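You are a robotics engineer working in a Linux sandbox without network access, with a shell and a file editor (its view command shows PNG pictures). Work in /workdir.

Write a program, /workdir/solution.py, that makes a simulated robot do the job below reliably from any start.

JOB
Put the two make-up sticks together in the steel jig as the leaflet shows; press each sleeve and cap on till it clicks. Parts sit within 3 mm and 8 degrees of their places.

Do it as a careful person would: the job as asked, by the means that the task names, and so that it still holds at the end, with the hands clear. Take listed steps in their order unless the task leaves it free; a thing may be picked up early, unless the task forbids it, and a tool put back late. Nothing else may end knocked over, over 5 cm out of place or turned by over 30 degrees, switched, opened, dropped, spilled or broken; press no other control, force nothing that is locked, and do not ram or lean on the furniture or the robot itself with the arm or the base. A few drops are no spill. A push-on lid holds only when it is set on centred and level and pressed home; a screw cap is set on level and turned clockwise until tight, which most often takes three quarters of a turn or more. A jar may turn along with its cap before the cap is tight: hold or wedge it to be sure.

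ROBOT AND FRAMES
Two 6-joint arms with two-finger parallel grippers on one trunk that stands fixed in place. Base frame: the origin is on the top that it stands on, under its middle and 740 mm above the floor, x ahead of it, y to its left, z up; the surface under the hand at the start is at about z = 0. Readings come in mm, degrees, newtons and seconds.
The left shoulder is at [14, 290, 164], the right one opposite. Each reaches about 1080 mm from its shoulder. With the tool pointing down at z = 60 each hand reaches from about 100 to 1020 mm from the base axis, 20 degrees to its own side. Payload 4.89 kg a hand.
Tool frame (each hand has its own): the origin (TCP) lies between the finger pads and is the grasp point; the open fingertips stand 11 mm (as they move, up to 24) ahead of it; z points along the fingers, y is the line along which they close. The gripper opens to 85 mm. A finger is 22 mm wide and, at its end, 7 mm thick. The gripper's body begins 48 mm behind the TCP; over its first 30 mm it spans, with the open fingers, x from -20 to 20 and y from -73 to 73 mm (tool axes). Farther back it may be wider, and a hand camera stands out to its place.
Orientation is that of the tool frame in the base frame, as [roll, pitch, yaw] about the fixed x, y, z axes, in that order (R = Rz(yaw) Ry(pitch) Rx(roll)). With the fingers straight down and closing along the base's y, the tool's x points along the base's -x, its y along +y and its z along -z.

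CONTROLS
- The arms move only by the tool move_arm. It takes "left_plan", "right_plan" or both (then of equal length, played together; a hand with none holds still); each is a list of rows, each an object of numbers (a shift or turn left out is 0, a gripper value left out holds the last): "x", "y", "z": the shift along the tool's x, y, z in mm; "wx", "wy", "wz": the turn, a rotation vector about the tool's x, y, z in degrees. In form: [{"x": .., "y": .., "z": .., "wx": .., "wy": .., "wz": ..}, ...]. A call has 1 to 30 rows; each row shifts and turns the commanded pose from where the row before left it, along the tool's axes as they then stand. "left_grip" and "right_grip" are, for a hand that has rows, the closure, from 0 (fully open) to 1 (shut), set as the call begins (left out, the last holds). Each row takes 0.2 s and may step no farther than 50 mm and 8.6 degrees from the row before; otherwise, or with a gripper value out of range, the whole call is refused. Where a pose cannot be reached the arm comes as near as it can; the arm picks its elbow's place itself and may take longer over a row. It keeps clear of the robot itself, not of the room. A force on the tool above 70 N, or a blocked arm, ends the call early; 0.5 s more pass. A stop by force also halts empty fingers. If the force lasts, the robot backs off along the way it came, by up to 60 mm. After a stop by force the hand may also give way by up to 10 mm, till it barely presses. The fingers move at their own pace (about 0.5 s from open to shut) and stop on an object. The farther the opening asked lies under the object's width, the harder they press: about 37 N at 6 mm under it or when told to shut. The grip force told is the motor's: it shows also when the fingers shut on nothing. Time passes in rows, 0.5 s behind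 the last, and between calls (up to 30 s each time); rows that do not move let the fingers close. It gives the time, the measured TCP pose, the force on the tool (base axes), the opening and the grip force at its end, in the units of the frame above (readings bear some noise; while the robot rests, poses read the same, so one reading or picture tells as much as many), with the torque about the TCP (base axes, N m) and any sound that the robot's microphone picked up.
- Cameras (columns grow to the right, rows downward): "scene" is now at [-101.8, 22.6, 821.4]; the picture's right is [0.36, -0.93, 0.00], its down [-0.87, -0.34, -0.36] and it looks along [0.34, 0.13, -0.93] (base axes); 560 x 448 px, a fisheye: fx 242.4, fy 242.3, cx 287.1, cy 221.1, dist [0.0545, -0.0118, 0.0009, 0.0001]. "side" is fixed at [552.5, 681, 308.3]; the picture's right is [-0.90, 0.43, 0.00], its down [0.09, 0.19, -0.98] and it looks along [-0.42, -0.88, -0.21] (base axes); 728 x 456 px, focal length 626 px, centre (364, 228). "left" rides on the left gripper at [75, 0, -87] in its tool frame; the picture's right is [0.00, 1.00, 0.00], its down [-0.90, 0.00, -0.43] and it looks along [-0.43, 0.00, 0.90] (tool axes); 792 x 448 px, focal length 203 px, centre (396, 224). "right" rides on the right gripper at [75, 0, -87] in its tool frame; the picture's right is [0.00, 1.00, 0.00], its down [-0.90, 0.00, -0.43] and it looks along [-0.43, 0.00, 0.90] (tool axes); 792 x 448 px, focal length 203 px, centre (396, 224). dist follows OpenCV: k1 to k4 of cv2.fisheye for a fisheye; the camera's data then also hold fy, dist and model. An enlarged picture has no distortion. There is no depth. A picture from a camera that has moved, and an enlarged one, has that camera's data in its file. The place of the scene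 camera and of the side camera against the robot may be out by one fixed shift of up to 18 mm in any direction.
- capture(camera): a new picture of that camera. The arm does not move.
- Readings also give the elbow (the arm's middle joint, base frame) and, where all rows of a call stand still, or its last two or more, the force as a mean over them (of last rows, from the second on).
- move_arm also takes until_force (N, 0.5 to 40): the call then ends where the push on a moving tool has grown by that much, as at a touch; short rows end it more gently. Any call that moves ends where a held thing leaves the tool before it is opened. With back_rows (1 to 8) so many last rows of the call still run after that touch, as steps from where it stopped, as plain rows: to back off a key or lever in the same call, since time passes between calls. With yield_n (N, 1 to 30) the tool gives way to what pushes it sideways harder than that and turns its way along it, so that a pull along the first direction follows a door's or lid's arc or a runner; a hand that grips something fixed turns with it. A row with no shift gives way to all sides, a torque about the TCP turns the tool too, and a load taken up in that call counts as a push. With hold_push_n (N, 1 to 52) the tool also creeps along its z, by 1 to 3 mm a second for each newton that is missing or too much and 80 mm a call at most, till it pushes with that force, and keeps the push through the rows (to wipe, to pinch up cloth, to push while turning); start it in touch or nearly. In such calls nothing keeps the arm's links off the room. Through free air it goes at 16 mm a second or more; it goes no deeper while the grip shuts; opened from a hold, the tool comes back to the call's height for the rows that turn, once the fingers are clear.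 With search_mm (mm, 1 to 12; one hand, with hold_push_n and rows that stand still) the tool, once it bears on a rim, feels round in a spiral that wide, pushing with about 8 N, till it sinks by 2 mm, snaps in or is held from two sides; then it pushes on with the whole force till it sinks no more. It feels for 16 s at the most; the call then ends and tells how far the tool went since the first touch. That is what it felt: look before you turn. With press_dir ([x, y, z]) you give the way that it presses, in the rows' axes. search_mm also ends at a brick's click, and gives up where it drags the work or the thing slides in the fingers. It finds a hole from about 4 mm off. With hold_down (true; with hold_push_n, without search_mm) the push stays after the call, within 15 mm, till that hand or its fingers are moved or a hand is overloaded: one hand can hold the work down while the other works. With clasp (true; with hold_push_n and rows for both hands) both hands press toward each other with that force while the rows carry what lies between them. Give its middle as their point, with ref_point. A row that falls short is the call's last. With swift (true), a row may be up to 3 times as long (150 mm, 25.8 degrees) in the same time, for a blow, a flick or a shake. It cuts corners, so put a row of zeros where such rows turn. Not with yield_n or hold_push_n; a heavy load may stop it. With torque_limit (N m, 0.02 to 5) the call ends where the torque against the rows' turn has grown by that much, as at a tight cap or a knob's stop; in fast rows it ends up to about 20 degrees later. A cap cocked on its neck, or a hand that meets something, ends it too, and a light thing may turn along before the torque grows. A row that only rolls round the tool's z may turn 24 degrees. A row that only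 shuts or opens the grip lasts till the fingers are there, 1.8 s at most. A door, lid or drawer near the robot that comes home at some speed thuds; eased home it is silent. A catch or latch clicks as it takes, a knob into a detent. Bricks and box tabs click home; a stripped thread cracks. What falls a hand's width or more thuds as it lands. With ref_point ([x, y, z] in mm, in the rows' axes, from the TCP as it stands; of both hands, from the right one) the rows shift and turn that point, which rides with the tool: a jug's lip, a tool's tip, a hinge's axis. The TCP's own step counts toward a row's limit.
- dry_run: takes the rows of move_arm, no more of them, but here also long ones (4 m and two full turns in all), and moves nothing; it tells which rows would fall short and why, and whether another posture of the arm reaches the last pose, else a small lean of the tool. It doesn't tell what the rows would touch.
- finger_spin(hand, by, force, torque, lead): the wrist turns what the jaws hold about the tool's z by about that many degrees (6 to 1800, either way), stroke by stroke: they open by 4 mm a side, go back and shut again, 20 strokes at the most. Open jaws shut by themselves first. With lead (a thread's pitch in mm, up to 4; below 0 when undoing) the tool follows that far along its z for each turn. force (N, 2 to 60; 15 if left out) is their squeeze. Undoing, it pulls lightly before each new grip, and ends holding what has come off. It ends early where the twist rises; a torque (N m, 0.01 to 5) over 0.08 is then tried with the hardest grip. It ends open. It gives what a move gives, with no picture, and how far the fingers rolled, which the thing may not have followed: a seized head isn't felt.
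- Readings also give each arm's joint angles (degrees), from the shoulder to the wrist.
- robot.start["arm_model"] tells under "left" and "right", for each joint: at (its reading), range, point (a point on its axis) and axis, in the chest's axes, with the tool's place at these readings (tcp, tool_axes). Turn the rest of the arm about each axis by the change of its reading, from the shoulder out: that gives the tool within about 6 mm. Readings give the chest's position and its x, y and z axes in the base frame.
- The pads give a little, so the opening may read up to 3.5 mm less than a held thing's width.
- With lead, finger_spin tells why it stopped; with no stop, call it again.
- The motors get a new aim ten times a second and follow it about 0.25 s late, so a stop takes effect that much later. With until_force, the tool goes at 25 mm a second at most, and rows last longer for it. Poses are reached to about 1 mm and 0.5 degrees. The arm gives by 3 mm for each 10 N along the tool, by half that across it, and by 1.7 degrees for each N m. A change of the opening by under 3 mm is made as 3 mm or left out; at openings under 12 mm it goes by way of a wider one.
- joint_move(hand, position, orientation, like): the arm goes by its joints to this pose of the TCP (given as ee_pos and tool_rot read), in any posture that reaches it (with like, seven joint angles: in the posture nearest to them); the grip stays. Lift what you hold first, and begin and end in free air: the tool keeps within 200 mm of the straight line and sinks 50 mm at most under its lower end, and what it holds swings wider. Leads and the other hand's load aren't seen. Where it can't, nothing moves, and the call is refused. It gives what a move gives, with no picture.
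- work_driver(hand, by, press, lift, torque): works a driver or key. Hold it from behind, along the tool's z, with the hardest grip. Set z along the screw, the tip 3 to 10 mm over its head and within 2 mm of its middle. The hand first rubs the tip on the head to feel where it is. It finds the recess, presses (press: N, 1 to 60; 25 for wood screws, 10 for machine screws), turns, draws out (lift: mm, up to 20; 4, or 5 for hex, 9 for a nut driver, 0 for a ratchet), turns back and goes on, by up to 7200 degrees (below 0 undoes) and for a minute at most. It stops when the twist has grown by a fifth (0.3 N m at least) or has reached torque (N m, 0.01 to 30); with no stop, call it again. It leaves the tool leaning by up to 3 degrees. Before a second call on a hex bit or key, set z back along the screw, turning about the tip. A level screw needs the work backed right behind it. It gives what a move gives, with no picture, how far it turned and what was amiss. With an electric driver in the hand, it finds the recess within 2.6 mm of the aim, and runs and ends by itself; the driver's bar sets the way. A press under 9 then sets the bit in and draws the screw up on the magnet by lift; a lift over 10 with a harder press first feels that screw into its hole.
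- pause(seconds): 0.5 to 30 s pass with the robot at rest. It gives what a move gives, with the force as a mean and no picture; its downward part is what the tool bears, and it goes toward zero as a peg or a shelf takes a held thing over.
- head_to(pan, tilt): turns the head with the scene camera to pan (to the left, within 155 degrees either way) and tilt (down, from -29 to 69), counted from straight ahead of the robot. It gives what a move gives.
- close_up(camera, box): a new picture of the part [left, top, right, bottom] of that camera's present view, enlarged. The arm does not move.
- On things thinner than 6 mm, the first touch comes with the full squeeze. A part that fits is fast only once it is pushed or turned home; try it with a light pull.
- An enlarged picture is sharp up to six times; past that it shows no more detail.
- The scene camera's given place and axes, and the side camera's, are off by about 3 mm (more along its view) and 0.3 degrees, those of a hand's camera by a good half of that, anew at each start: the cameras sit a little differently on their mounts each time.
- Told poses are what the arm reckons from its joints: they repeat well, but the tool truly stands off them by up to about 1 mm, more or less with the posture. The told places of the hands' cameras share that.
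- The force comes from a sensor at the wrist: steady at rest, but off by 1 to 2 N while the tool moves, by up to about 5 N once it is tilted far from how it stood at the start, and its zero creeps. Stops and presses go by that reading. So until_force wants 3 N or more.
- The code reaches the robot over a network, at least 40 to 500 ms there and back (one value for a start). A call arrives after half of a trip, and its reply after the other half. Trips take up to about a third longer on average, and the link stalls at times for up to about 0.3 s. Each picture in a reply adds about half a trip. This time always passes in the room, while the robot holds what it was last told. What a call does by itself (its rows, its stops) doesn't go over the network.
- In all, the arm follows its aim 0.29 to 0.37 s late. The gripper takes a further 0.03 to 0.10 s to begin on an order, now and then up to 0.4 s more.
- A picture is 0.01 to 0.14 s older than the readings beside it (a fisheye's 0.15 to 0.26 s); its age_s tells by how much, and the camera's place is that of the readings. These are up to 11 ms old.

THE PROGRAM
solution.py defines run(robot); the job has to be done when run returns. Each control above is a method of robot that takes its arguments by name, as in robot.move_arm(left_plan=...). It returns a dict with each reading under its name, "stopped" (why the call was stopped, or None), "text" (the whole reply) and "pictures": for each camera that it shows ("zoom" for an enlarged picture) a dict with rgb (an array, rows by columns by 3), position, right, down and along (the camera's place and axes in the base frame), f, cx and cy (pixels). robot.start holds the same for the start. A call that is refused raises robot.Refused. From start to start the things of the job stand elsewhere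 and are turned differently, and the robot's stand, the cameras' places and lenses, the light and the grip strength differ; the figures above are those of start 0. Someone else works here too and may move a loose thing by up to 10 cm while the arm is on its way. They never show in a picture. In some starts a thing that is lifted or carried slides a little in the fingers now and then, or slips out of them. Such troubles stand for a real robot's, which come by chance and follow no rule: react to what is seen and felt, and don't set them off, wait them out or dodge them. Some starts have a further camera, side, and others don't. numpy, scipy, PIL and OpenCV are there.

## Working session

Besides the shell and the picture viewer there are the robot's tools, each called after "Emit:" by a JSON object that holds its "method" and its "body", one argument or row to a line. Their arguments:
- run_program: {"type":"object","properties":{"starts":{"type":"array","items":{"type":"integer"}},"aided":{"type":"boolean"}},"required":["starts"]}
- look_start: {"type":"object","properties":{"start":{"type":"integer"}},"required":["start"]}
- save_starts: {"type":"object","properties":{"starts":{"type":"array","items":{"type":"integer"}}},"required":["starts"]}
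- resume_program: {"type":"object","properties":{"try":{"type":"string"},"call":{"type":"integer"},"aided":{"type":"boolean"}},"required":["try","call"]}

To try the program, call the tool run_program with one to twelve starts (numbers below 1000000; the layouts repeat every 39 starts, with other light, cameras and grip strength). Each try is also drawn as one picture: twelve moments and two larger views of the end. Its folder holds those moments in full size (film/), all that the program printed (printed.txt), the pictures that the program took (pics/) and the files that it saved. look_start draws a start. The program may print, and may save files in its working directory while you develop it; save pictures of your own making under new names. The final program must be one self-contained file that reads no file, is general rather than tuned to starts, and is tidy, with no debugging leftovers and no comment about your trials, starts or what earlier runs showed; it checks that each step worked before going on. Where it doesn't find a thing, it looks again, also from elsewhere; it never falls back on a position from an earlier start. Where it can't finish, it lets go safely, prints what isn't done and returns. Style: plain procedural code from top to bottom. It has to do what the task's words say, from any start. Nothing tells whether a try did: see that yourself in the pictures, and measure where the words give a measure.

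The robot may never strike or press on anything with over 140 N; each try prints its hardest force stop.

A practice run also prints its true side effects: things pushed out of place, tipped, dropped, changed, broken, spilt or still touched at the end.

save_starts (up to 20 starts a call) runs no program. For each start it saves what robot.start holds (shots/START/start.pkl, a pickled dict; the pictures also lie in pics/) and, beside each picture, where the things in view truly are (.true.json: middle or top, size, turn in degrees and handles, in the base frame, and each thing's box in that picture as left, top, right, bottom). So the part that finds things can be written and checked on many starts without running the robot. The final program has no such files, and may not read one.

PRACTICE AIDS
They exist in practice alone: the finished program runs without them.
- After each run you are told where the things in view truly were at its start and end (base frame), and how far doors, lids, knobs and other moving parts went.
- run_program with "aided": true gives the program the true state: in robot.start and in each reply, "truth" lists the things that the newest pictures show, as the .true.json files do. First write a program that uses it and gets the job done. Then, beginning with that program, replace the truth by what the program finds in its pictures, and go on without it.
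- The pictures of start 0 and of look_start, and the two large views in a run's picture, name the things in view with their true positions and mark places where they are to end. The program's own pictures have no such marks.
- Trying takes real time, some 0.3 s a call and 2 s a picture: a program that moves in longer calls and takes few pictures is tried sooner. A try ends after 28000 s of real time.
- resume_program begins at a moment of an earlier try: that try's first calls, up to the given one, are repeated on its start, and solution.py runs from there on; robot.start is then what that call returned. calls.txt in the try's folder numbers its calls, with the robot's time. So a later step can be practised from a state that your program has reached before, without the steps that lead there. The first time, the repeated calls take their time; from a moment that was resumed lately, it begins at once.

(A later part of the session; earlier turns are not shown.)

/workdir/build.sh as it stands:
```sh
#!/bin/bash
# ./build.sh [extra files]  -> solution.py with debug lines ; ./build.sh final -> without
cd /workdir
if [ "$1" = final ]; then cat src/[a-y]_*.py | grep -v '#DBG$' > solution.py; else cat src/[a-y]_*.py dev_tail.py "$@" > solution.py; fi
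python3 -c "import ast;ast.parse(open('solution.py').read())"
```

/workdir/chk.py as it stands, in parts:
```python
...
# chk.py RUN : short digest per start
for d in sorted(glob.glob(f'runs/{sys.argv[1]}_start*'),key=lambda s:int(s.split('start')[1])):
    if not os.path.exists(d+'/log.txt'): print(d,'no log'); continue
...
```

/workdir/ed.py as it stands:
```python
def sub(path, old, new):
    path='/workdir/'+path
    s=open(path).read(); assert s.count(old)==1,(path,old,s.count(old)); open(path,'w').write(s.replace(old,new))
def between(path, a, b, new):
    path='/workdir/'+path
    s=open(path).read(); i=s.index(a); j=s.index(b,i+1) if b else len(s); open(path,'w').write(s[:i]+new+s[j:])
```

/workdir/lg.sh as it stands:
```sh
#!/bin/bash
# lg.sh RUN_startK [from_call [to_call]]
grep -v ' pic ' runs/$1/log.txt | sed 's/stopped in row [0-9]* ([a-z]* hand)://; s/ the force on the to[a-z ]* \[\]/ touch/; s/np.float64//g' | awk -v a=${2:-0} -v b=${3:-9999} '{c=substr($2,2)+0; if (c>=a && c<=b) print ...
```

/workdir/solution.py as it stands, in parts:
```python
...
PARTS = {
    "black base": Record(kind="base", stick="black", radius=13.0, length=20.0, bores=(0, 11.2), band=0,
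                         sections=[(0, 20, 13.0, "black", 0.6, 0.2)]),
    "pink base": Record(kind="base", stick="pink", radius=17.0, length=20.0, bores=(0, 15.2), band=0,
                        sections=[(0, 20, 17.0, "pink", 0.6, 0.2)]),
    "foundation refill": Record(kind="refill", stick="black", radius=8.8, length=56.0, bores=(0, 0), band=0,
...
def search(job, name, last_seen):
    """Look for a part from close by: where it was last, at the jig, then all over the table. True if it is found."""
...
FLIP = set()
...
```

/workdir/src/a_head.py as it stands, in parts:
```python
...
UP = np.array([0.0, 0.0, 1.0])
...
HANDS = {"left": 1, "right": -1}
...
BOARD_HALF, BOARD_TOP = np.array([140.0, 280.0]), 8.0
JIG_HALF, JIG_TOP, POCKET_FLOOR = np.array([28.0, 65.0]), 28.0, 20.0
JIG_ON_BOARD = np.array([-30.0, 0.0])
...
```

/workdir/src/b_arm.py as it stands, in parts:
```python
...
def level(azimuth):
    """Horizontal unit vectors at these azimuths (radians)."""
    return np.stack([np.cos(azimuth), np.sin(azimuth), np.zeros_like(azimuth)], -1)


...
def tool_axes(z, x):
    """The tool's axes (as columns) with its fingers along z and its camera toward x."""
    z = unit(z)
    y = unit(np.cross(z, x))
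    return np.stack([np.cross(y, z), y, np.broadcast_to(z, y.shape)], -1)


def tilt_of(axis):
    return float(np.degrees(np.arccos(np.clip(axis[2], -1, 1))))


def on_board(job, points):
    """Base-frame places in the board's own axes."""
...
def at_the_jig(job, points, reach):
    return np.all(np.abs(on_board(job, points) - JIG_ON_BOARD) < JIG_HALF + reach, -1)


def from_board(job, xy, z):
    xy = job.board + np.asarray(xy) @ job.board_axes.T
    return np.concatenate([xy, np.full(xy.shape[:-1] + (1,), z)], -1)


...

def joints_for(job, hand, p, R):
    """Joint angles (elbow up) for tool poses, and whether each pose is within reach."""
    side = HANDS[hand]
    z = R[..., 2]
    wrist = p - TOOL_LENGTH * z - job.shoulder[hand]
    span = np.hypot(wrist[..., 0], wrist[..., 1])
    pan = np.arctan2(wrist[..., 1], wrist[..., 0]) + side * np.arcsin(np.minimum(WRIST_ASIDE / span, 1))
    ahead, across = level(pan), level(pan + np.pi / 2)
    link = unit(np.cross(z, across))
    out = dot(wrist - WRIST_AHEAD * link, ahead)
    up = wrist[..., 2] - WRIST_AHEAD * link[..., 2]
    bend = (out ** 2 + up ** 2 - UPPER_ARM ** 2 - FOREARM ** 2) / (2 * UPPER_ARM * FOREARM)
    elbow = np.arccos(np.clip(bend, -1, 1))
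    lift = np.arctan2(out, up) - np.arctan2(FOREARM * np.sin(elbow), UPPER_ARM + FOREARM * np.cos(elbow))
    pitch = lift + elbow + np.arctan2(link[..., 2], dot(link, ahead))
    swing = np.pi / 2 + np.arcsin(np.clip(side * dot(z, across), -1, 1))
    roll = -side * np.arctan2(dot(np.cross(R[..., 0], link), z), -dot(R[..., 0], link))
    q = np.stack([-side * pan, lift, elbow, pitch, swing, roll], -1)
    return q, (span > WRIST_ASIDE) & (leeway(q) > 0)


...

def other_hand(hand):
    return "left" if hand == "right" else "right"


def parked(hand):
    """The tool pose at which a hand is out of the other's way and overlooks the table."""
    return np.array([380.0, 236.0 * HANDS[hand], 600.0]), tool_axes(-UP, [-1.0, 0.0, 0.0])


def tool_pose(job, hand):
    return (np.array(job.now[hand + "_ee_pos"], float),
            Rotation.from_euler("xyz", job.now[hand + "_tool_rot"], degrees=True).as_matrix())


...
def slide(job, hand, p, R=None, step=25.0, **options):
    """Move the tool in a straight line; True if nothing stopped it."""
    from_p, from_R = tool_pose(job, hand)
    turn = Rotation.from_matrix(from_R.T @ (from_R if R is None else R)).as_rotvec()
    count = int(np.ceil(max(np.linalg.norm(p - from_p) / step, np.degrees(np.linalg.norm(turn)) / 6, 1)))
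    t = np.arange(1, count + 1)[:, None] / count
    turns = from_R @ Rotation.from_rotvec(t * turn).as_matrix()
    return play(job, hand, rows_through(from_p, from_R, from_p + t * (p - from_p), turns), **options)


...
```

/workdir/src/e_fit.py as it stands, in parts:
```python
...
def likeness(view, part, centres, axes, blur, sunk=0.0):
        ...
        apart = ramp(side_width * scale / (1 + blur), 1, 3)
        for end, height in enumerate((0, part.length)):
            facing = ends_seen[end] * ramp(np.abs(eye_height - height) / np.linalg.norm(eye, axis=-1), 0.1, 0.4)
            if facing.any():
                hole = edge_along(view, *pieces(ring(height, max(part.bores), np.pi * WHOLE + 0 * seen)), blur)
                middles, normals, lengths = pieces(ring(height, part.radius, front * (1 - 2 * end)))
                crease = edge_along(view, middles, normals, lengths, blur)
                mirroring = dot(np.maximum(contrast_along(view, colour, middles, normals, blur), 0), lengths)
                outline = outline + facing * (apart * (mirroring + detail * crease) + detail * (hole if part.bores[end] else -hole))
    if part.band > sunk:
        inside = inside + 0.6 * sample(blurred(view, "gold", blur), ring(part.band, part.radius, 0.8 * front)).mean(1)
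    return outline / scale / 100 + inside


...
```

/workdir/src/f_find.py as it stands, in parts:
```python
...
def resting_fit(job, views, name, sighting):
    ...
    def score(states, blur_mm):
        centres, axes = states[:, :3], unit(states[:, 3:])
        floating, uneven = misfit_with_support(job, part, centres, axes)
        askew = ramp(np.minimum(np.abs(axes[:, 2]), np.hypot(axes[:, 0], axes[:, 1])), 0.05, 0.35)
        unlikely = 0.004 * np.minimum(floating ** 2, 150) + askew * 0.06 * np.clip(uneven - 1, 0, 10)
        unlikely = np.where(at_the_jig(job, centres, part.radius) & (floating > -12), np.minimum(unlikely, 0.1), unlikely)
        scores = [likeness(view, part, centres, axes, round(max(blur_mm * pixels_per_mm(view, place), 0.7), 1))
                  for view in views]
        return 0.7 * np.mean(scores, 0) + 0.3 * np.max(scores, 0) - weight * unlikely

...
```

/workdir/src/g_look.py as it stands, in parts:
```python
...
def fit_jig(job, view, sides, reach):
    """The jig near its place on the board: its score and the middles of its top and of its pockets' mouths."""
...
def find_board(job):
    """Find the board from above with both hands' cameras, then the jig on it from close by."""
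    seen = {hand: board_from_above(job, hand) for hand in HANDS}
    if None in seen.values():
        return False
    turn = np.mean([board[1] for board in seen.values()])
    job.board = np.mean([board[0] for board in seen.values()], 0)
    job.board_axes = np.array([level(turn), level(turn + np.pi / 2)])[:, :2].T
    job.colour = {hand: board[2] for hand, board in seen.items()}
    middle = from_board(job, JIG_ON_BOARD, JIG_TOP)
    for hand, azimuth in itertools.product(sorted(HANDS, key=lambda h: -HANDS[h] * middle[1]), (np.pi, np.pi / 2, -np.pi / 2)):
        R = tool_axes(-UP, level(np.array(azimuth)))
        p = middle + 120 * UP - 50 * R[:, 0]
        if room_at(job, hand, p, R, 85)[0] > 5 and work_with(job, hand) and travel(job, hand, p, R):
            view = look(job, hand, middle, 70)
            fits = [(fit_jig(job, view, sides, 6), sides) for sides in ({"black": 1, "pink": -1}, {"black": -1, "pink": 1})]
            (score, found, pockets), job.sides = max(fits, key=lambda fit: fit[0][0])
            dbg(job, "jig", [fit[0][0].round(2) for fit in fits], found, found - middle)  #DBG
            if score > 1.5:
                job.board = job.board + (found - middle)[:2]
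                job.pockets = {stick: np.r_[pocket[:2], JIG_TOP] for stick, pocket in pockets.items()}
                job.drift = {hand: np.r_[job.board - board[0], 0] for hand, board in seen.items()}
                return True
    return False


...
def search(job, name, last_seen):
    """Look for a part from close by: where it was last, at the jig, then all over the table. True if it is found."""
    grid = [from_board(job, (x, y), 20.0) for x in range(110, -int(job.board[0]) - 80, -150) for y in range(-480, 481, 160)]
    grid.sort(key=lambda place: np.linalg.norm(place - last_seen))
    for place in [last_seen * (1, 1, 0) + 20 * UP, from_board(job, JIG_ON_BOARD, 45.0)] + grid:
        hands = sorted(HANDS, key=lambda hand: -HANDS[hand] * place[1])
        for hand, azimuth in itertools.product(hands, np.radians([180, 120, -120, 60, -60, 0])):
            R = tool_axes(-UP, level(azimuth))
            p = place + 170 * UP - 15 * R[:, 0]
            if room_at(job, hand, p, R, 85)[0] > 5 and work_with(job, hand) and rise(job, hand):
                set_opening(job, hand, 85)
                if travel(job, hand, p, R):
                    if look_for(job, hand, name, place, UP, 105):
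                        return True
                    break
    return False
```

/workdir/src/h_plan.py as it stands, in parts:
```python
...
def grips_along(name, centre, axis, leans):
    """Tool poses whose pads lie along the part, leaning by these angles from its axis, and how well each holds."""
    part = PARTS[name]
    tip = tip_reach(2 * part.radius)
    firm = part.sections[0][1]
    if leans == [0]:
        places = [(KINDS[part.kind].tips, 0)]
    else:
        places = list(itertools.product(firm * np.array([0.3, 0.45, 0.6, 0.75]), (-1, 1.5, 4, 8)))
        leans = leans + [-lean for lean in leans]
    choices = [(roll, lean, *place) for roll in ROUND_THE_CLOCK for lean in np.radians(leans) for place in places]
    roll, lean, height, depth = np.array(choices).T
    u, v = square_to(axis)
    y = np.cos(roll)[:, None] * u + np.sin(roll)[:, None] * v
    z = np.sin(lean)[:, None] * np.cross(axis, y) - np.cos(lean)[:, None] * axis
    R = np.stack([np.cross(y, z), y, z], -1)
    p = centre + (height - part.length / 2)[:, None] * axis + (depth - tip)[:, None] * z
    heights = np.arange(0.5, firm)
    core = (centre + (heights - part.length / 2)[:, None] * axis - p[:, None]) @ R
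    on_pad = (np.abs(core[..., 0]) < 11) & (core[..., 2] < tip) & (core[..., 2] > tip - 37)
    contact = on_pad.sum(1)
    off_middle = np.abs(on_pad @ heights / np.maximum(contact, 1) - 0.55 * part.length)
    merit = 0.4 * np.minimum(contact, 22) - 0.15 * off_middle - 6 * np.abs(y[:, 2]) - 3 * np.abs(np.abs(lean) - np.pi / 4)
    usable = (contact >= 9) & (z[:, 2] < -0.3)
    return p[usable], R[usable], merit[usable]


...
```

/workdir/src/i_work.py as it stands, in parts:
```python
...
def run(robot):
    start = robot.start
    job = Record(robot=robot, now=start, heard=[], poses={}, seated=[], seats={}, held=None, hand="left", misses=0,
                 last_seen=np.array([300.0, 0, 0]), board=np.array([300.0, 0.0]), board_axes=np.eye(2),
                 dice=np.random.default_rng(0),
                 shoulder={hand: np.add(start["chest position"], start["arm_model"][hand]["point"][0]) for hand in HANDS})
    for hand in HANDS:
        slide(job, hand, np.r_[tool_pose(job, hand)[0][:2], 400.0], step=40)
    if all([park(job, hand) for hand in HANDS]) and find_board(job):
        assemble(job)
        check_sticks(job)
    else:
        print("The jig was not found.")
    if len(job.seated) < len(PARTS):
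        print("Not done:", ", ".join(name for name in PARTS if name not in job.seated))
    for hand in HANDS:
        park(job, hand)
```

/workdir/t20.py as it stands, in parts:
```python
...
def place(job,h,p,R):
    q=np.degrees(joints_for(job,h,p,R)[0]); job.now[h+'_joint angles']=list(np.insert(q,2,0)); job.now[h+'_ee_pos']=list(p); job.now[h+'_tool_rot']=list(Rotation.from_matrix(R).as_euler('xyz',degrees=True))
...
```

View /workdir/runs/022_start34/film.png

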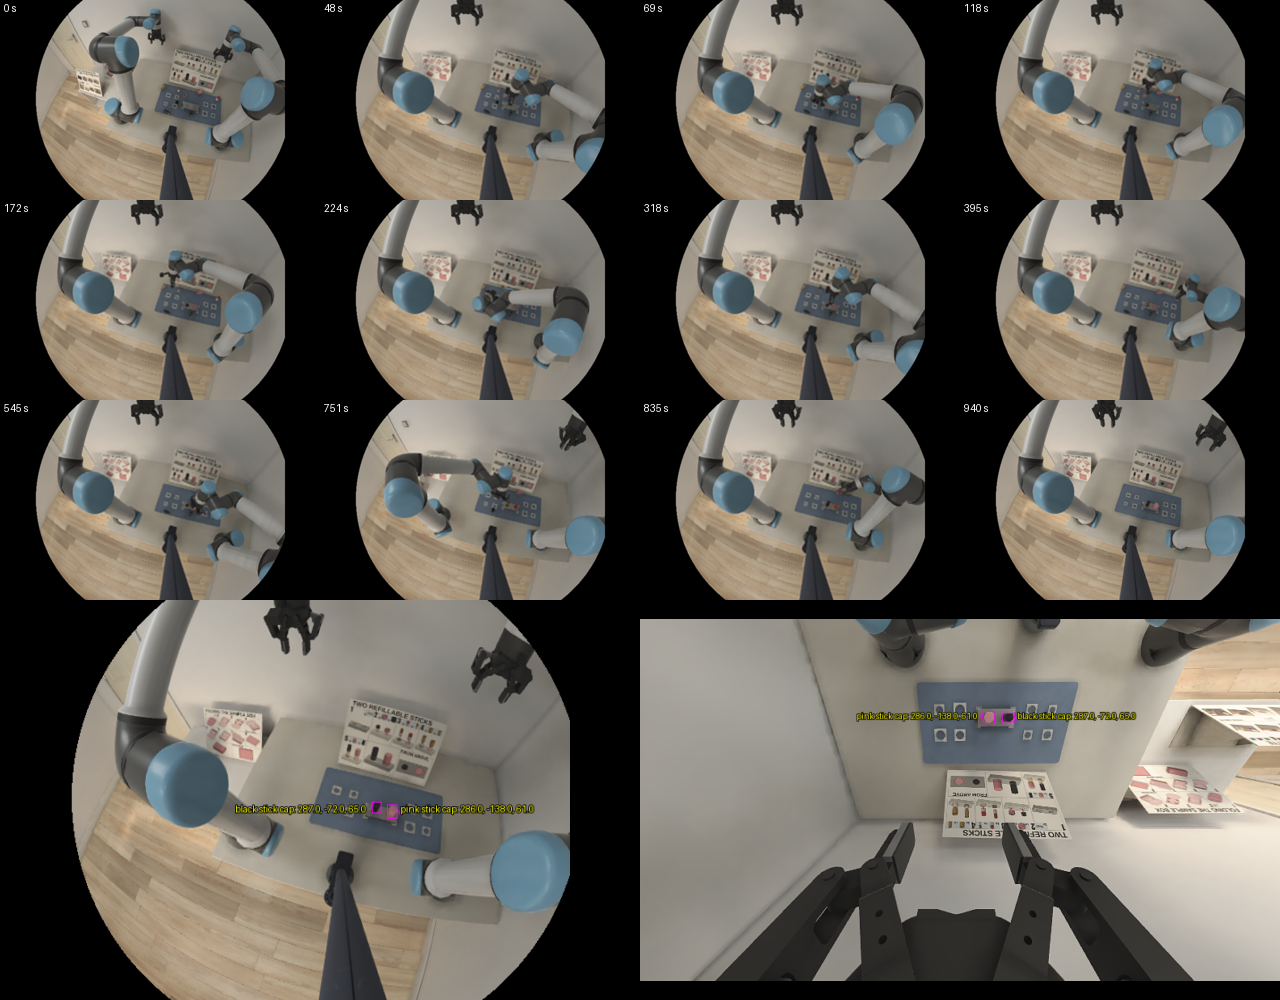

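```bash
cd /workdir && f(){ echo "== $1"; W=175 ./lg.sh $1 $2 $3 | grep -v "survey\|opens\|carry"; }; f 022_start7 195 209; f 022_start7 300 335; f 022_start18 203 222; f 022_start29 66 125; f 022_start24 112 160
```

```text
== 022_start7
 387.2 c196 held wide sleeve 1.63 shift [1.07 0.29 0.  ] true ([1.6, -1.0, 19.8], 1) grip [ 0.41  0.   20.06]
 392.7 c198   down [ 0.21 -0.09 37.44] rim at 40.00
 396.9 c199   !  it sank and bears again, or  []
 396.9 c199   search [ 0.41 -0.09  1.84]
 402.5 c203   tips on top [-0.   -0.01  0.77] w 24.60
 404.6 c204   press 22 moved [ 0.7 -0.9 -0.8] F [-1.4  2.3 20.4] w 25.40
 407.2 c205   ! None ['heard: snap']
 407.2 c205   press 32 moved [-0.1 -0.6 -1.7] F [-3.   2.5 31.1] w 27.30
 410.0 c206   !  the held thing left the tool []
 410.0 c206   dropped wide sleeve at [ 287.43 -141.59   73.64] [ 0. -0.  1.]
 411.2 c207 put in wide sleeve
== 022_start7
 580.1 c300 close pink cap pink ca 1.84 [ 422.7 -165.6   25.7] 1 ([422.0, -164.0, 29.0], 0)
 586.6 c303 take pink cap put in right short 0.38 spare 16 w 34.00 z [ 0.  0. -1.] x [0.5  0.87 0.  ]
 596.4 c308 held pink cap 1.34 shift [ 0.25  0.16 -0.  ] true ([-0.4, 0.1, 19.7], 0) grip [ 0.22 -0.   19.61]
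 603.5 c311   down [ 0.63  0.61 29.99] rim at 35.00
 620.9 c312   search [-0.27  3.01 28.89]
 622.0 c313 FAIL put in pink cap
 626.2 c316 held pink cap 1.42 shift [-0.53  1.31 -0.  ] true ([-0.2, 0.6, 18.8], 2) grip [ 0.22 -0.   19.61]
 637.1 c319   down [ 0.3  -0.63  0.89] rim at 35.00
 642.9 c323   tips on top [ 0.4  -0.02  0.8 ] w 16.00
 645.0 c324   press 22 moved [ 0.6  0.6 -1.1] F [-1.7 -1.6 22.4] w 16.00
 647.0 c325   ! None ['heard: snap']
 647.0 c325   press 32 moved [ 0.5  0.3 -1.2] F [-3.6 -3.6 32.6] w 16.80
 650.7 c328 put in pink cap
 662.1 c334 stack ['black cap'] right 1.23 [-3.35 -2.06] [([286.0, -72.0, 65.0], 0)]
== 022_start18
 429.1 c205 held wide sleeve 1.65 shift [0.05 0.82 0.  ] true ([1.4, -0.2, 20.6], 0) grip [ 0.03  0.   20.77]
 440.7 c208   down [ 0.34 -1.14  5.33] rim at 40.00
 451.6 c209   !  it sank and bears again, or  []
 451.6 c209   search [-0.76 -1.44  0.83]
 458.1 c213   tips on top [ 0.2  -0.43  0.87] w 24.40
 460.2 c214   press 22 moved [ 0.4 -0.6 -1. ] F [-0.3  1.6 21.5] w 25.10
 463.2 c215   ! None ['heard: snap']
 463.2 c215   press 32 moved [ 0.5 -0.7 -1.4] F [-3.3  3.9 37. ] w 28.40
 464.5 c216   !  the held thing left the tool []
 464.5 c216   dropped wide sleeve at [185.65 -92.81  72.83] [0.01 0.   1.  ]
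 466.3 c217   !  the held thing left the tool []
 466.3 c217   dropped wide sleeve at [186.09 -92.87  73.23] [ 0.01 -0.    1.  ]
 467.7 c218 put in wide sleeve
== 022_start29
 132.4 c68  close pink base pink ca 0.80 pink ba 1.94 [ 210.5 -245.4   19.8] 1 ([212.0, -247.0, 18.0], 0)
 138.8 c71  take pink base put in left short 1.04 spare 16 w 34.00 z [ 0.  0. -1.] x [-0.5  -0.87  0.  ]
 151.7 c76    !  the held thing left the tool []
 151.7 c76    dropped pink base at [287.66 -39.28  73.51] [0. 0. 1.]
 151.7 c76  RETRY pink base
 182.0 c87  close pink base pink ca 0.68 pink ba 1.42 [287.3 -37.8  30.9] 0 ([286.0, -38.0, 30.0], 0)
 189.7 c90  take pink base stand left short 0.60 spare 16 w 34.00 z [ 0.  0. -1.] x [-0.5   0.87  0.  ]
 202.3 c95    !  the held thing left the too []
 202.3 c95    dropped pink base at [378.14  10.83  27.5 ] [-0.  0.  1.]
 202.3 c95  set down pink base at [377.63  10.96  18.  ] off [ 0.47 -0.06  9.5 ]
 202.3 c95  RETRY pink base
 227.8 c104 stack [] left 1.50 [ 0.07 -1.74] []
 236.2 c111 close pink base pink ca 0.88 pink ba 1.89 [379.7  12.7  19.3] 1 ([379.0, 11.0, 18.0], 0)
 242.6 c114 take pink base put in left short 1.19 spare 16 w 34.00 z [ 0.  0. -1.] x [-0.87  0.5   0.  ]
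 252.0 c119 held pink base 1.55 shift [-0.24  1.22  0.  ] true ([0.1, 0.7, 23.6], 0) grip [-0.61 -0.   23.01]
 259.3 c122   down [-0.73 -0.44  0.09] rim at 8.00
 259.3 c122 put in pink base
== 022_start24
 249.6 c113 held blush refill 1.74 shift [ 0.37 -0.42  0.  ] true ([0.9, 0.3, 17.2], 0) grip [-0.12  0.   16.73]
 258.4 c116   down [-0.41 -0.14 -0.03] rim at 13.00
 258.4 c116 put in blush refill
 278.3 c126 close slim sleeve wide sl 0.55 slim sl 1.60 [212.4  25.   23.8] 88 ([214.0, 25.0, 19.0], 90)
 285.5 c129 take slim sleeve stand left short 25.48 spare 16 w 21.60 z [ 0.13  0.7  -0.71] x [0.13 0.7  0.71]
 285.5 c129 FAIL take slim sleeve 38.00
 290.2 c132 RETRY slim sleeve
 321.9 c142 close slim sleeve wide sl 0.71 slim sl 1.46 [229.1  -3.4  21.7] 89 ([228.0, -2.0, 19.0], 90)
 329.1 c145 take slim sleeve lay left short 0.23 spare 9 w 21.60 z [ 0.26  0.02 -0.97] x [ 0.08 -1.    0.  ]
 345.7 c150 set down slim sleeve at [418.7  103.56  18.8 ] off [ 0.4  -0.41  0.27]
 360.3 c160 close slim sleeve wide sl 0.68 slim sl 1.71 [421.8  99.6  20.3] 90 ([420.0, 103.0, 19.0], 90)
```

```bash
cd /workdir && cat > lint.py <<'E'
import ast,re,builtins
src=open('solution.py').read(); T=ast.parse(src)
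top=set()
for n in T.body:
    if isinstance(n,ast.FunctionDef): top.add(n.name)
    elif isinstance(n,ast.Assign): top|={x.id for t in n.targets for x in ast.walk(t) if isinstance(x,ast.Name)}
    elif isinstance(n,(ast.Import,ast.ImportFrom)): top|={(a.asname or a.name) for a in n.names}
used={x.id for x in ast.walk(T) if isinstance(x,ast.Name) and isinstance(x.ctx,ast.Load)}
print('unused top',top-used-{'run'})
for f in [n for n in T.body if isinstance(n,ast.FunctionDef)]:
    st={x.id for x in ast.walk(f) if isinstance(x,ast.Name) and isinstance(x.ctx,ast.Store)}|{a.arg for x in ast.walk(f) if isinstance(x,ast.arguments) for a in x.args+([x.kwarg] if x.kwarg else [])}|{x.name for x in ast.walk(f) if isinstance(x,(ast.FunctionDef,ast.ExceptHandler)) and x is not f and x.name}
    ld={x.id for x in ast.walk(f) if isinstance(x,ast.Name) and isinstance(x.ctx,ast.Load)}
    if st-ld-{'_'}: print(f.name,'unused',st-ld-{'_'})
    if ld-st-top-set(dir(builtins)): print(f.name,'UNDEFINED',ld-st-top-set(dir(builtins)))
    if st&top: print(f.name,'shadows',st&top)
for i,l in enumerate(src.splitlines(),1):
    if len(l)>120: print('long',i,len(l),l.strip()[:60])
    if re.search(r'dbg|DBG|ncall|truth|FLIP',l): print('LEFT',i,l)
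print(len(src.splitlines()),'lines')
E
./build.sh final && python3 lint.py
```

```text
unused top {'tilt_of', 'POCKET_FLOOR'}
joints_for shadows {'lift'}
arm_at shadows {'lift'}
low_paths unused {'from_R'}
long 656 132 outline = outline + facing * (apart * (mirroring + detail * 
long 751 122 unlikely = np.where(at_the_jig(job, centres, part.radius) & 
long 911 127 for hand, azimuth in itertools.product(sorted(HANDS, key=lam
long 916 124 fits = [(fit_jig(job, view, sides, 6), sides) for sides in (
long 973 124 grid = [from_board(job, (x, y), 20.0) for x in range(110, -i
long 1032 122 merit = 0.4 * np.minimum(contact, 22) - 0.15 * off_middle - 
long 1517 122 shoulder={hand: np.add(start["chest position"], start["arm_m
1528 lines
```

```bash
cd /workdir && cat > e_tmp.py <<'E'
from ed import *
import re
sub('src/b_arm.py','''def tilt_of(axis):
    return float(np.degrees(np.arccos(np.clip(axis[2], -1, 1))))


''','')
open('dev_tail.py','a').write('''def tilt_of(axis):
    return float(np.degrees(np.arccos(np.clip(axis[2], -1, 1))))
''')
sub('src/a_head.py','JIG_HALF, JIG_TOP, POCKET_FLOOR = np.array([28.0, 65.0]), 28.0, 20.0','JIG_HALF, JIG_TOP = np.array([28.0, 65.0]), 28.0')
s=open('src/b_arm.py').read()
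a,b=s.index('def joints_for'),s.index('def other_hand')
s=s[:a]+re.sub(r'\blift\b','lean',s[a:b])+s[b:]
open('src/b_arm.py','w').write(s)
sub('src/b_arm.py','''    from_p, from_R = tool_pose(job, hand)
    dice, low, count''','''    from_p = tool_pose(job, hand)[0]
    dice, low, count''')
sub('src/e_fit.py','''                outline = outline + facing * (apart * (mirroring + detail * crease) + detail * (hole if part.bores[end] else -hole))
''','''                hole = hole if part.bores[end] else -hole
                outline = outline + facing * (apart * (mirroring + detail * crease) + detail * hole)
''')
sub('src/f_find.py','''        unlikely = np.where(at_the_jig(job, centres, part.radius) & (floating > -12), np.minimum(unlikely, 0.1), unlikely)
''','''        on_a_stick = at_the_jig(job, centres, part.radius) & (floating > -12)
        unlikely = np.where(on_a_stick, np.minimum(unlikely, 0.1), unlikely)
''')
sub('src/g_look.py','''    for hand, azimuth in itertools.product(sorted(HANDS, key=lambda h: -HANDS[h] * middle[1]), (np.pi, np.pi / 2, -np.pi / 2)):
        R = tool_axes(-UP, level(np.array(azimuth)))
''','''    for hand, azimuth in itertools.product(hands_nearest(middle), np.radians([180, 90, -90])):
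        R = tool_axes(-UP, level(azimuth))
''')
sub('src/g_look.py','''            fits = [(fit_jig(job, view, sides, 6), sides) for sides in ({"black": 1, "pink": -1}, {"black": -1, "pink": 1})]
''','''            both_ways = {"black": 1, "pink": -1}, {"black": -1, "pink": 1}
            fits = [(fit_jig(job, view, sides, 6), sides) for sides in both_ways]
''')
sub('src/g_look.py','''    grid = [from_board(job, (x, y), 20.0) for x in range(110, -int(job.board[0]) - 80, -150) for y in range(-480, 481, 160)]
''','''    grid = [from_board(job, (x, y), 20.0)
            for x in range(110, -int(job.board[0]) - 80, -150) for y in range(-480, 481, 160)]
''')
sub('src/g_look.py','''        hands = sorted(HANDS, key=lambda hand: -HANDS[hand] * place[1])
        for hand, azimuth in itertools.product(hands, np''','''        for hand, azimuth in itertools.product(hands_nearest(place), np''')
sub('src/b_arm.py','''def parked(hand):''','''def hands_nearest(place):
    return sorted(HANDS, key=lambda hand: -HANDS[hand] * place[1])


def parked(hand):''')
sub('src/h_plan.py','''    merit = 0.4 * np.minimum(contact, 22) - 0.15 * off_middle - 6 * np.abs(y[:, 2]) - 3 * np.abs(np.abs(lean) - np.pi / 4)
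''','''    merit = 0.4 * np.minimum(contact, 22) - 0.15 * off_middle
    merit -= 6 * np.abs(y[:, 2]) + 3 * np.abs(np.abs(lean) - np.pi / 4)
''')
sub('src/i_work.py','''    job = Record(robot=robot, now=start, heard=[], poses={}, seated=[], seats={}, held=None, hand="left", misses=0,
                 last_seen=np.array([300.0, 0, 0]), board=np.array([300.0, 0.0]), board_axes=np.eye(2),
                 dice=np.random.default_rng(0),
                 shoulder={hand: np.add(start["chest position"], start["arm_model"][hand]["point"][0]) for hand in HANDS})
''','''    shoulder = {hand: np.add(start["chest position"], start["arm_model"][hand]["point"][0]) for hand in HANDS}
    job = Record(robot=robot, now=start, shoulder=shoulder, hand="left", held=None, heard=[],
                 poses={}, seated=[], seats={}, misses=0, dice=np.random.default_rng(0),
                 board=np.array([300.0, 0.0]), board_axes=np.eye(2), last_seen=np.array([300.0, 0, 0]))
''')
E
python3 e_tmp.py && ./build.sh final && python3 lint.py && sed -n '/^def secure_parts/,$p' solution.py
```

```text
unused top set()
1532 lines
def secure_parts_at_the_edge(job):
    """Stand up the parts that lie so near the board's edge that the least jolt may send them rolling."""
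    inside = {name: np.min(BOARD_HALF - np.abs(on_board(job, centre))) for name, (centre, axis) in job.poses.items()
              if abs(axis[2]) < 0.2}
    for name in sorted(inside, key=lambda name: abs(inside[name])):
        if -5 < inside[name] < 8 and name in job.poses:
            grip = come_close(job, name)
            if not (grip and take(job, grip) and set_down(job, grip)):
                empty_the_hand(job)
                survey(job)


def assemble(job):
    """Put in the parts in the leaflet's order, looking at the whole table anew after anything has gone wrong."""
    survey(job)
    secure_parts_at_the_edge(job)
    failures = dict.fromkeys(PARTS, 0)
    while len(job.seated) < len(PARTS):
        name = next(name for name in PARTS if name not in job.seated)
        if name not in job.poses and not search(job, name, job.last_seen):
            print("The", name, "was not found.")
            return
        if not fetch_and_put_in(job, name):
            empty_the_hand(job)
            job.last_seen = tool_pose(job, job.hand)[0]
            failures[name] += 1
            if failures[name] > 14 or job.misses > 6:
                print("The", name, "could not be put in.")
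                return
            survey(job)


def check_sticks(job):
    """Look at both finished sticks and tell if one is not seen standing in its pocket."""
    for cap in [name for name in job.seated if PARTS[name].kind == "cap"]:
        if not any(work_with(job, hand) and aim_at_seat(job, hand, cap) for hand in (job.hand, other_hand(job.hand))):
            print("The", PARTS[cap].stick, "stick is not seen in its pocket.")


def run(robot):
    start = robot.start
    shoulder = {hand: np.add(start["chest position"], start["arm_model"][hand]["point"][0]) for hand in HANDS}
    job = Record(robot=robot, now=start, shoulder=shoulder, hand="left", held=None, heard=[],
                 poses={}, seated=[], seats={}, misses=0, dice=np.random.default_rng(0),
                 board=np.array([300.0, 0.0]), board_axes=np.eye(2), last_seen=np.array([300.0, 0, 0]))
    for hand in HANDS:
        slide(job, hand, np.r_[tool_pose(job, hand)[0][:2], 400.0], step=40)
    if all([park(job, hand) for hand in HANDS]) and find_board(job):
        assemble(job)
        check_sticks(job)
    else:
        print("The jig was not found.")
    if len(job.seated) < len(PARTS):
        print("Not done:", ", ".join(name for name in PARTS if name not in job.seated))
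    for hand in HANDS:
        park(job, hand)
```

```bash
cd /workdir && cat > e_tmp.py <<'E'
from ed import *
sub('src/i_work.py','''                 poses={}, seated=[], seats={}, misses=0, dice=np.random.default_rng(0),
                 board=np.array([300.0, 0.0]), board_axes=np.eye(2), last_seen=np.array([300.0, 0, 0]))
''','''                 poses={}, seated=[], seats={}, misses=0, dice=np.random.default_rng(0))
    # Till the board is seen, this only tells the parking arms roughly where the walls are.
    job.board, job.board_axes = np.array([300.0, 0.0]), np.eye(2)
''')
sub('src/i_work.py','''    failures = dict.fromkeys(PARTS, 0)
''','''    job.last_seen, failures = np.r_[job.board, 0.0], dict.fromkeys(PARTS, 0)
''')
E
python3 e_tmp.py && ./build.sh final && python3 lint.py && cp solution.py old/final_v1.py; cat > ok.py <<'E'
import sys,re,glob,os
# ok.py RUN : list files of an unaided run with calls/printed
for d in sorted(glob.glob(f'runs/{sys.argv[1]}_start*'),key=lambda s:int(s.split('start')[1])):
    p=open(d+'/printed.txt').read().strip() if os.path.exists(d+'/printed.txt') else ''
    print(d[5:],int(d.split('start')[1])%39,len(open(d+'/calls.txt').read().splitlines()),repr(p[-200:]))
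E
```

```text
unused top set()
1533 lines
```

Emit:
{"method": "run_program", "body": {
  "starts": [1014,1015,1016,1017,1018,1019,1020,1021,1022,1023,1024,1025]
}}

```text
start 1014: the program ran to its end; ended at 649 s after 338 calls; force stops 0; side effects: none; picture: runs/023_start1014/film.png
truly, at the start (base frame, mm): black twist base middle [282.0, 174.0, 18.0], turned 121.0 degrees; foundation refill middle [314.0, 240.0, 28.0], turned -88.0 degrees; pink twist base middle [371.0, -437.0, 10.0], turned -48.0 degrees; blush refill middle [192.0, -193.0, 32.0], turned 95.0 degrees; slim gold sleeve middle [436.0, 129.0, 19.0], turned 160.0 degrees; black stick cap middle [410.0, 48.0, 21.0], turned 116.0 degrees; wide gold sleeve middle [223.0, -258.0, 26.0], turned -112.0 degrees; pink stick cap middle [209.0, -354.0, 25.0], turned -117.0 degrees; stick leaflet middle [597.0, -154.0, 133.0], turned -94.0 degrees; blue work board middle [316.0, -105.0, 7.0], turned -90.0 degrees; steel jig middle [286.0, -105.0, 18.0], turned -90.0 degrees
truly, at the end (base frame, mm): black twist base middle [286.0, -73.0, 30.0], turned 169.0 degrees; foundation refill middle [286.0, -72.0, 55.0], turned 65.0 degrees; pink twist base middle [286.0, -139.0, 30.0], turned -172.0 degrees; blush refill middle [287.0, -139.0, 51.0], turned 62.0 degrees; slim gold sleeve middle [286.0, -73.0, 57.0], turned -38.0 degrees; black stick cap middle [286.0, -73.0, 65.0], turned -58.0 degrees; wide gold sleeve middle [286.0, -139.0, 53.0], turned 77.0 degrees; pink stick cap middle [286.0, -139.0, 61.0], turned 140.0 degrees

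start 1015: the program ran to its end; ended at 665 s after 340 calls; force stops 0; side effects: none; picture: runs/023_start1015/film.png
truly, at the start (base frame, mm): black twist base middle [293.0, 99.0, 18.0], turned 178.0 degrees; foundation refill middle [395.0, 59.0, 36.0], turned 153.0 degrees; pink twist base middle [268.0, -272.0, 18.0], turned -26.0 degrees; blush refill middle [429.0, -39.0, 32.0], turned 48.0 degrees; slim gold sleeve middle [397.0, 241.0, 19.0], turned -176.0 degrees; black stick cap middle [396.0, 117.0, 21.0], turned -75.0 degrees; wide gold sleeve middle [227.0, 169.0, 26.0], turned -115.0 degrees; pink stick cap middle [441.0, 21.0, 25.0], turned 117.0 degrees; stick leaflet middle [595.0, -12.0, 133.0], turned -85.0 degrees; blue work board middle [316.0, -5.0, 7.0], turned -90.0 degrees; steel jig middle [286.0, -5.0, 18.0], turned -90.0 degrees
truly, at the end (base frame, mm): black twist base middle [286.0, 27.0, 30.0], turned -139.0 degrees; foundation refill middle [285.0, 27.0, 55.0], turned -57.0 degrees; pink twist base middle [286.0, -39.0, 30.0], turned -51.0 degrees; blush refill middle [286.0, -39.0, 51.0], turned -119.0 degrees; slim gold sleeve middle [286.0, 27.0, 57.0], turned -49.0 degrees; black stick cap middle [286.0, 27.0, 65.0], turned -105.0 degrees; wide gold sleeve middle [286.0, -39.0, 53.0], turned 169.0 degrees; pink stick cap middle [286.0, -39.0, 61.0], turned 70.0 degrees

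start 1016: the program ran to its end; ended at 1032 s after 469 calls; force stops 0; side effects: none; picture: runs/023_start1016/film.png
truly, at the start (base frame, mm): black twist base middle [240.0, 262.0, 18.0], turned -52.0 degrees; foundation refill middle [314.0, 131.0, 36.0], turned -176.0 degrees; pink twist base middle [365.0, -102.0, 18.0], turned -124.0 degrees; blush refill middle [93.0, -81.0, 12.0], turned 91.0 degrees; slim gold sleeve middle [259.0, 205.0, 19.0], turned 106.0 degrees; black stick cap middle [392.0, 74.0, 21.0], turned -179.0 degrees; wide gold sleeve middle [256.0, -220.0, 26.0], turned -170.0 degrees; pink stick cap middle [249.0, -157.0, 25.0], turned 155.0 degrees; stick leaflet middle [543.0, 47.0, 133.0], turned -89.0 degrees
truly, at the end (base frame, mm): black twist base middle [236.0, 78.0, 30.0], turned 21.0 degrees; foundation refill middle [236.0, 78.0, 55.0], turned 13.0 degrees; pink twist base middle [237.0, 12.0, 30.0], turned 81.0 degrees; blush refill middle [236.0, 12.0, 51.0], turned 162.0 degrees; slim gold sleeve middle [236.0, 78.0, 57.0], turned -121.0 degrees; black stick cap middle [236.0, 78.0, 65.0], turned -62.0 degrees; wide gold sleeve middle [237.0, 12.0, 53.0], turned 60.0 degrees; pink stick cap middle [237.0, 12.0, 61.0], turned -62.0 degrees

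start 1017: the program ran to its end; ended at 898 s after 405 calls; force stops 0; side effects: none; picture: runs/023_start1017/film.png
truly, at the start (base frame, mm): black twist base middle [299.0, 357.0, 10.0], turned 176.0 degrees; foundation refill middle [157.0, 81.0, 36.0], turned 99.0 degrees; pink twist base middle [380.0, -32.0, 18.0], turned 116.0 degrees; blush refill middle [344.0, -120.0, 32.0], turned -138.0 degrees; slim gold sleeve middle [130.0, -79.0, 19.0], turned -125.0 degrees; black stick cap middle [200.0, 344.0, 18.0], turned -27.0 degrees; wide gold sleeve middle [259.0, -218.0, 26.0], turned -122.0 degrees; pink stick cap middle [142.0, -220.0, 25.0], turned 154.0 degrees; stick leaflet middle [535.0, 40.0, 133.0], turned -93.0 degrees; blue work board middle [266.0, 45.0, 7.0], turned -90.0 degrees; steel jig middle [236.0, 45.0, 18.0], turned -90.0 degrees
truly, at the end (base frame, mm): black twist base middle [237.0, 79.0, 30.0], turned -43.0 degrees; foundation refill middle [237.0, 79.0, 55.0], turned -99.0 degrees; pink twist base middle [237.0, 12.0, 30.0], turned -37.0 degrees; blush refill middle [237.0, 12.0, 51.0], turned 84.0 degrees; slim gold sleeve middle [237.0, 79.0, 57.0], turned 66.0 degrees; black stick cap middle [237.0, 79.0, 65.0], turned 8.0 degrees; wide gold sleeve middle [237.0, 12.0, 53.0], turned 134.0 degrees; pink stick cap middle [237.0, 12.0, 61.0], turned 106.0 degrees

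start 1018: the program ran to its end; ended at 801 s after 399 calls; force stops 0; side effects: none; picture: runs/023_start1018/film.png
truly, at the start (base frame, mm): black twist base middle [222.0, 240.0, 10.0], turned 150.0 degrees; foundation refill middle [368.0, -36.0, 36.0], turned -72.0 degrees; pink twist base middle [395.0, -325.0, 18.0], turned 10.0 degrees; blush refill middle [345.0, -367.0, 32.0], turned -118.0 degrees; slim gold sleeve middle [344.0, 237.0, 11.0], turned -71.0 degrees; black stick cap middle [157.0, 95.0, 17.0], turned -152.0 degrees; wide gold sleeve middle [208.0, -1.0, 26.0], turned -70.0 degrees; pink stick cap middle [397.0, -430.0, 17.0], turned 75.0 degrees; stick leaflet middle [574.0, -121.0, 133.0], turned -92.0 degrees; blue work board middle [316.0, -105.0, 7.0], turned -90.0 degrees; steel jig middle [286.0, -105.0, 18.0], turned -90.0 degrees
truly, at the end (base frame, mm): black twist base middle [286.0, -71.0, 30.0], turned -155.0 degrees; foundation refill middle [286.0, -72.0, 55.0], turned 108.0 degrees; pink twist base middle [286.0, -138.0, 30.0], turned -125.0 degrees; blush refill middle [286.0, -138.0, 51.0], turned 122.0 degrees; slim gold sleeve middle [286.0, -71.0, 57.0], turned -67.0 degrees; black stick cap middle [286.0, -71.0, 65.0], turned 178.0 degrees; wide gold sleeve middle [286.0, -138.0, 53.0], turned 110.0 degrees; pink stick cap middle [286.0, -138.0, 61.0], turned 60.0 degrees

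start 1019: the program ran to its end; ended at 778 s after 434 calls; force stops 0; side effects: none; picture: runs/023_start1019/film.png
truly, at the start (base frame, mm): black twist base middle [384.0, 157.0, 18.0], turned -47.0 degrees; foundation refill middle [32.0, 108.0, 28.0], turned -45.0 degrees; pink twist base middle [351.0, 58.0, 18.0], turned 43.0 degrees; blush refill middle [366.0, -275.0, 32.0], turned -179.0 degrees; slim gold sleeve middle [444.0, 13.0, 19.0], turned 180.0 degrees; black stick cap middle [315.0, 116.0, 21.0], turned -100.0 degrees; wide gold sleeve middle [195.0, -225.0, 26.0], turned 23.0 degrees; pink stick cap middle [426.0, -72.0, 25.0], turned -154.0 degrees; stick leaflet middle [577.0, 29.0, 133.0], turned -91.0 degrees
truly, at the end (base frame, mm): black twist base middle [286.0, 28.0, 30.0], turned 54.0 degrees; foundation refill middle [286.0, 28.0, 55.0], turned 115.0 degrees; pink twist base middle [286.0, -38.0, 30.0], turned -49.0 degrees; blush refill middle [287.0, -38.0, 51.0], turned 16.0 degrees; slim gold sleeve middle [286.0, 28.0, 57.0], turned 153.0 degrees; black stick cap middle [286.0, 28.0, 65.0], turned 159.0 degrees; wide gold sleeve middle [286.0, -38.0, 53.0], turned -127.0 degrees; pink stick cap middle [286.0, -38.0, 61.0], turned -57.0 degrees

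start 1020: the program ran to its end; ended at 703 s after 366 calls; force stops 0; side effects: none; picture: runs/023_start1020/film.png
truly, at the start (base frame, mm): black twist base middle [203.0, -56.0, 18.0], turned 39.0 degrees; foundation refill middle [407.0, 165.0, 36.0], turned -147.0 degrees; pink twist base middle [224.0, 115.0, 18.0], turned -35.0 degrees; blush refill middle [255.0, -352.0, 24.0], turned -129.0 degrees; slim gold sleeve middle [376.0, 244.0, 19.0], turned 166.0 degrees; black stick cap middle [298.0, 152.0, 21.0], turned -10.0 degrees; wide gold sleeve middle [371.0, 95.0, 26.0], turned 52.0 degrees; pink stick cap middle [187.0, -133.0, 25.0], turned 93.0 degrees; stick leaflet middle [590.0, -49.0, 133.0], turned -85.0 degrees; blue work board middle [316.0, -5.0, 7.0], turned -90.0 degrees; steel jig middle [286.0, -5.0, 18.0], turned -90.0 degrees
truly, at the end (base frame, mm): black twist base middle [286.0, 29.0, 30.0], turned 83.0 degrees; foundation refill middle [287.0, 29.0, 55.0], turned -58.0 degrees; pink twist base middle [286.0, -37.0, 30.0], turned 129.0 degrees; blush refill middle [286.0, -37.0, 51.0], turned 97.0 degrees; slim gold sleeve middle [286.0, 29.0, 57.0], turned -180.0 degrees; black stick cap middle [286.0, 29.0, 65.0], turned 70.0 degrees; wide gold sleeve middle [286.0, -37.0, 53.0], turned -147.0 degrees; pink stick cap middle [286.0, -37.0, 61.0], turned 115.0 degrees

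start 1021: the program ran to its end; ended at 599 s after 337 calls; force stops 0; side effects: none; picture: runs/023_start1021/film.png
truly, at the start (base frame, mm): black twist base middle [405.0, 155.0, 18.0], turned 136.0 degrees; foundation refill middle [391.0, 12.0, 36.0], turned -140.0 degrees; pink twist base middle [221.0, -163.0, 18.0], turned -112.0 degrees; blush refill middle [194.0, -357.0, 32.0], turned -165.0 degrees; slim gold sleeve middle [238.0, 175.0, 19.0], turned 169.0 degrees; black stick cap middle [369.0, -157.0, 21.0], turned -80.0 degrees; wide gold sleeve middle [183.0, -274.0, 26.0], turned -139.0 degrees; pink stick cap middle [388.0, -337.0, 25.0], turned 38.0 degrees; stick leaflet middle [592.0, -67.0, 133.0], turned -85.0 degrees
truly, at the end (base frame, mm): black twist base middle [286.0, -72.0, 30.0], turned 154.0 degrees; foundation refill middle [286.0, -72.0, 55.0], turned 17.0 degrees; pink twist base middle [286.0, -138.0, 30.0], turned 174.0 degrees; blush refill middle [286.0, -138.0, 51.0], turned -45.0 degrees; slim gold sleeve middle [286.0, -72.0, 57.0], turned 4.0 degrees; black stick cap middle [286.0, -72.0, 65.0], turned 130.0 degrees; wide gold sleeve middle [286.0, -138.0, 53.0], turned -94.0 degrees; pink stick cap middle [286.0, -138.0, 61.0], turned 121.0 degrees

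start 1022: the program ran to its end; ended at 928 s after 400 calls; force stops 0; side effects: none; picture: runs/023_start1022/film.png
truly, at the start (base frame, mm): black twist base middle [351.0, 94.0, 18.0], turned 104.0 degrees; foundation refill middle [310.0, 255.0, 8.0], turned -177.0 degrees; pink twist base middle [119.0, -303.0, 16.0], turned 124.0 degrees; blush refill middle [370.0, -144.0, 32.0], turned 89.0 degrees; slim gold sleeve middle [249.0, 51.0, 19.0], turned 171.0 degrees; black stick cap middle [307.0, -138.0, 21.0], turned 116.0 degrees; wide gold sleeve middle [354.0, -227.0, 26.0], turned 28.0 degrees; pink stick cap middle [395.0, -90.0, 25.0], turned -163.0 degrees; stick leaflet middle [541.0, -28.0, 133.0], turned -92.0 degrees; blue work board middle [266.0, -55.0, 7.0], turned -90.0 degrees; steel jig middle [236.0, -55.0, 18.0], turned -90.0 degrees
truly, at the end (base frame, mm): black twist base middle [237.0, -22.0, 30.0], turned 170.0 degrees; foundation refill middle [237.0, -22.0, 55.0], turned -27.0 degrees; pink twist base middle [237.0, -89.0, 30.0], turned 9.0 degrees; blush refill middle [237.0, -89.0, 51.0], turned -45.0 degrees; slim gold sleeve middle [237.0, -22.0, 57.0], turned -35.0 degrees; black stick cap middle [237.0, -22.0, 65.0], turned 40.0 degrees; wide gold sleeve middle [237.0, -89.0, 53.0], turned -137.0 degrees; pink stick cap middle [237.0, -89.0, 61.0], turned 95.0 degrees

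start 1023: the program ran to its end; ended at 952 s after 516 calls; force stops 0; side effects: none; picture: runs/023_start1023/film.png
truly, at the start (base frame, mm): black twist base middle [158.0, 127.0, 18.0], turned 39.0 degrees; foundation refill middle [354.0, 158.0, 36.0], turned -179.0 degrees; pink twist base middle [150.0, -87.0, 18.0], turned 120.0 degrees; blush refill middle [317.0, 23.0, 32.0], turned -45.0 degrees; slim gold sleeve middle [289.0, 453.0, 11.0], turned -91.0 degrees; black stick cap middle [165.0, 49.0, 21.0], turned 162.0 degrees; wide gold sleeve middle [253.0, -46.0, 26.0], turned -174.0 degrees; pink stick cap middle [375.0, 14.0, 25.0], turned -173.0 degrees; stick leaflet middle [538.0, 136.0, 133.0], turned -85.0 degrees; blue work board middle [266.0, 95.0, 7.0], turned -90.0 degrees; steel jig middle [236.0, 95.0, 18.0], turned -90.0 degrees
truly, at the end (base frame, mm): black twist base middle [236.0, 128.0, 30.0], turned 174.0 degrees; foundation refill middle [236.0, 128.0, 55.0], turned -26.0 degrees; pink twist base middle [236.0, 62.0, 30.0], turned -33.0 degrees; blush refill middle [236.0, 62.0, 51.0], turned 179.0 degrees; slim gold sleeve middle [236.0, 128.0, 57.0], turned -128.0 degrees; black stick cap middle [236.0, 128.0, 65.0], turned 50.0 degrees; wide gold sleeve middle [236.0, 62.0, 53.0], turned 5.0 degrees; pink stick cap middle [236.0, 62.0, 61.0], turned 57.0 degrees

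start 1024: the program ran to its end; ended at 786 s after 349 calls; force stops 0; side effects: none; picture: runs/023_start1024/film.png
truly, at the start (base frame, mm): black twist base middle [428.0, 248.0, 18.0], turned 128.0 degrees; foundation refill middle [283.0, 241.0, 36.0], turned -26.0 degrees; pink twist base middle [356.0, 73.0, 18.0], turned -126.0 degrees; blush refill middle [199.0, -72.0, 32.0], turned 4.0 degrees; slim gold sleeve middle [199.0, -25.0, 19.0], turned 178.0 degrees; black stick cap middle [380.0, 158.0, 21.0], turned 178.0 degrees; wide gold sleeve middle [423.0, -271.0, 26.0], turned -174.0 degrees; pink stick cap middle [270.0, -280.0, 25.0], turned -170.0 degrees; stick leaflet middle [591.0, -19.0, 133.0], turned -92.0 degrees; blue work board middle [316.0, -5.0, 7.0], turned -90.0 degrees; steel jig middle [286.0, -5.0, 18.0], turned -90.0 degrees
truly, at the end (base frame, mm): black twist base middle [286.0, 27.0, 30.0], turned -140.0 degrees; foundation refill middle [286.0, 27.0, 55.0], turned 130.0 degrees; pink twist base middle [286.0, -39.0, 30.0], turned 57.0 degrees; blush refill middle [286.0, -39.0, 51.0], turned -126.0 degrees; slim gold sleeve middle [286.0, 27.0, 57.0], turned 72.0 degrees; black stick cap middle [286.0, 27.0, 65.0], turned -146.0 degrees; wide gold sleeve middle [286.0, -39.0, 53.0], turned 59.0 degrees; pink stick cap middle [286.0, -39.0, 61.0], turned -128.0 degrees

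start 1025: the program ran to its end; ended at 700 s after 366 calls; force stops 0; side effects: none; picture: runs/023_start1025/film.png
truly, at the start (base frame, mm): black twist base middle [313.0, 108.0, 18.0], turned 132.0 degrees; foundation refill middle [423.0, 98.0, 36.0], turned -28.0 degrees; pink twist base middle [187.0, -261.0, 18.0], turned -46.0 degrees; blush refill middle [195.0, -145.0, 32.0], turned -131.0 degrees; slim gold sleeve middle [341.0, 266.0, 19.0], turned 142.0 degrees; black stick cap middle [437.0, 39.0, 21.0], turned -147.0 degrees; wide gold sleeve middle [373.0, -55.0, 26.0], turned -3.0 degrees; pink stick cap middle [415.0, -201.0, 25.0], turned -140.0 degrees; stick leaflet middle [590.0, 36.0, 133.0], turned -94.0 degrees; blue work board middle [316.0, -5.0, 7.0], turned -90.0 degrees
truly, at the end (base frame, mm): black twist base middle [286.0, 27.0, 30.0], turned -171.0 degrees; foundation refill middle [286.0, 27.0, 55.0], turned 137.0 degrees; pink twist base middle [287.0, -38.0, 30.0], turned -16.0 degrees; blush refill middle [287.0, -38.0, 51.0], turned 95.0 degrees; slim gold sleeve middle [286.0, 27.0, 57.0], turned -130.0 degrees; black stick cap middle [286.0, 27.0, 65.0], turned 148.0 degrees; wide gold sleeve middle [287.0, -38.0, 53.0], turned 177.0 degrees; pink stick cap middle [287.0, -38.0, 61.0], turned 119.0 degrees
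```

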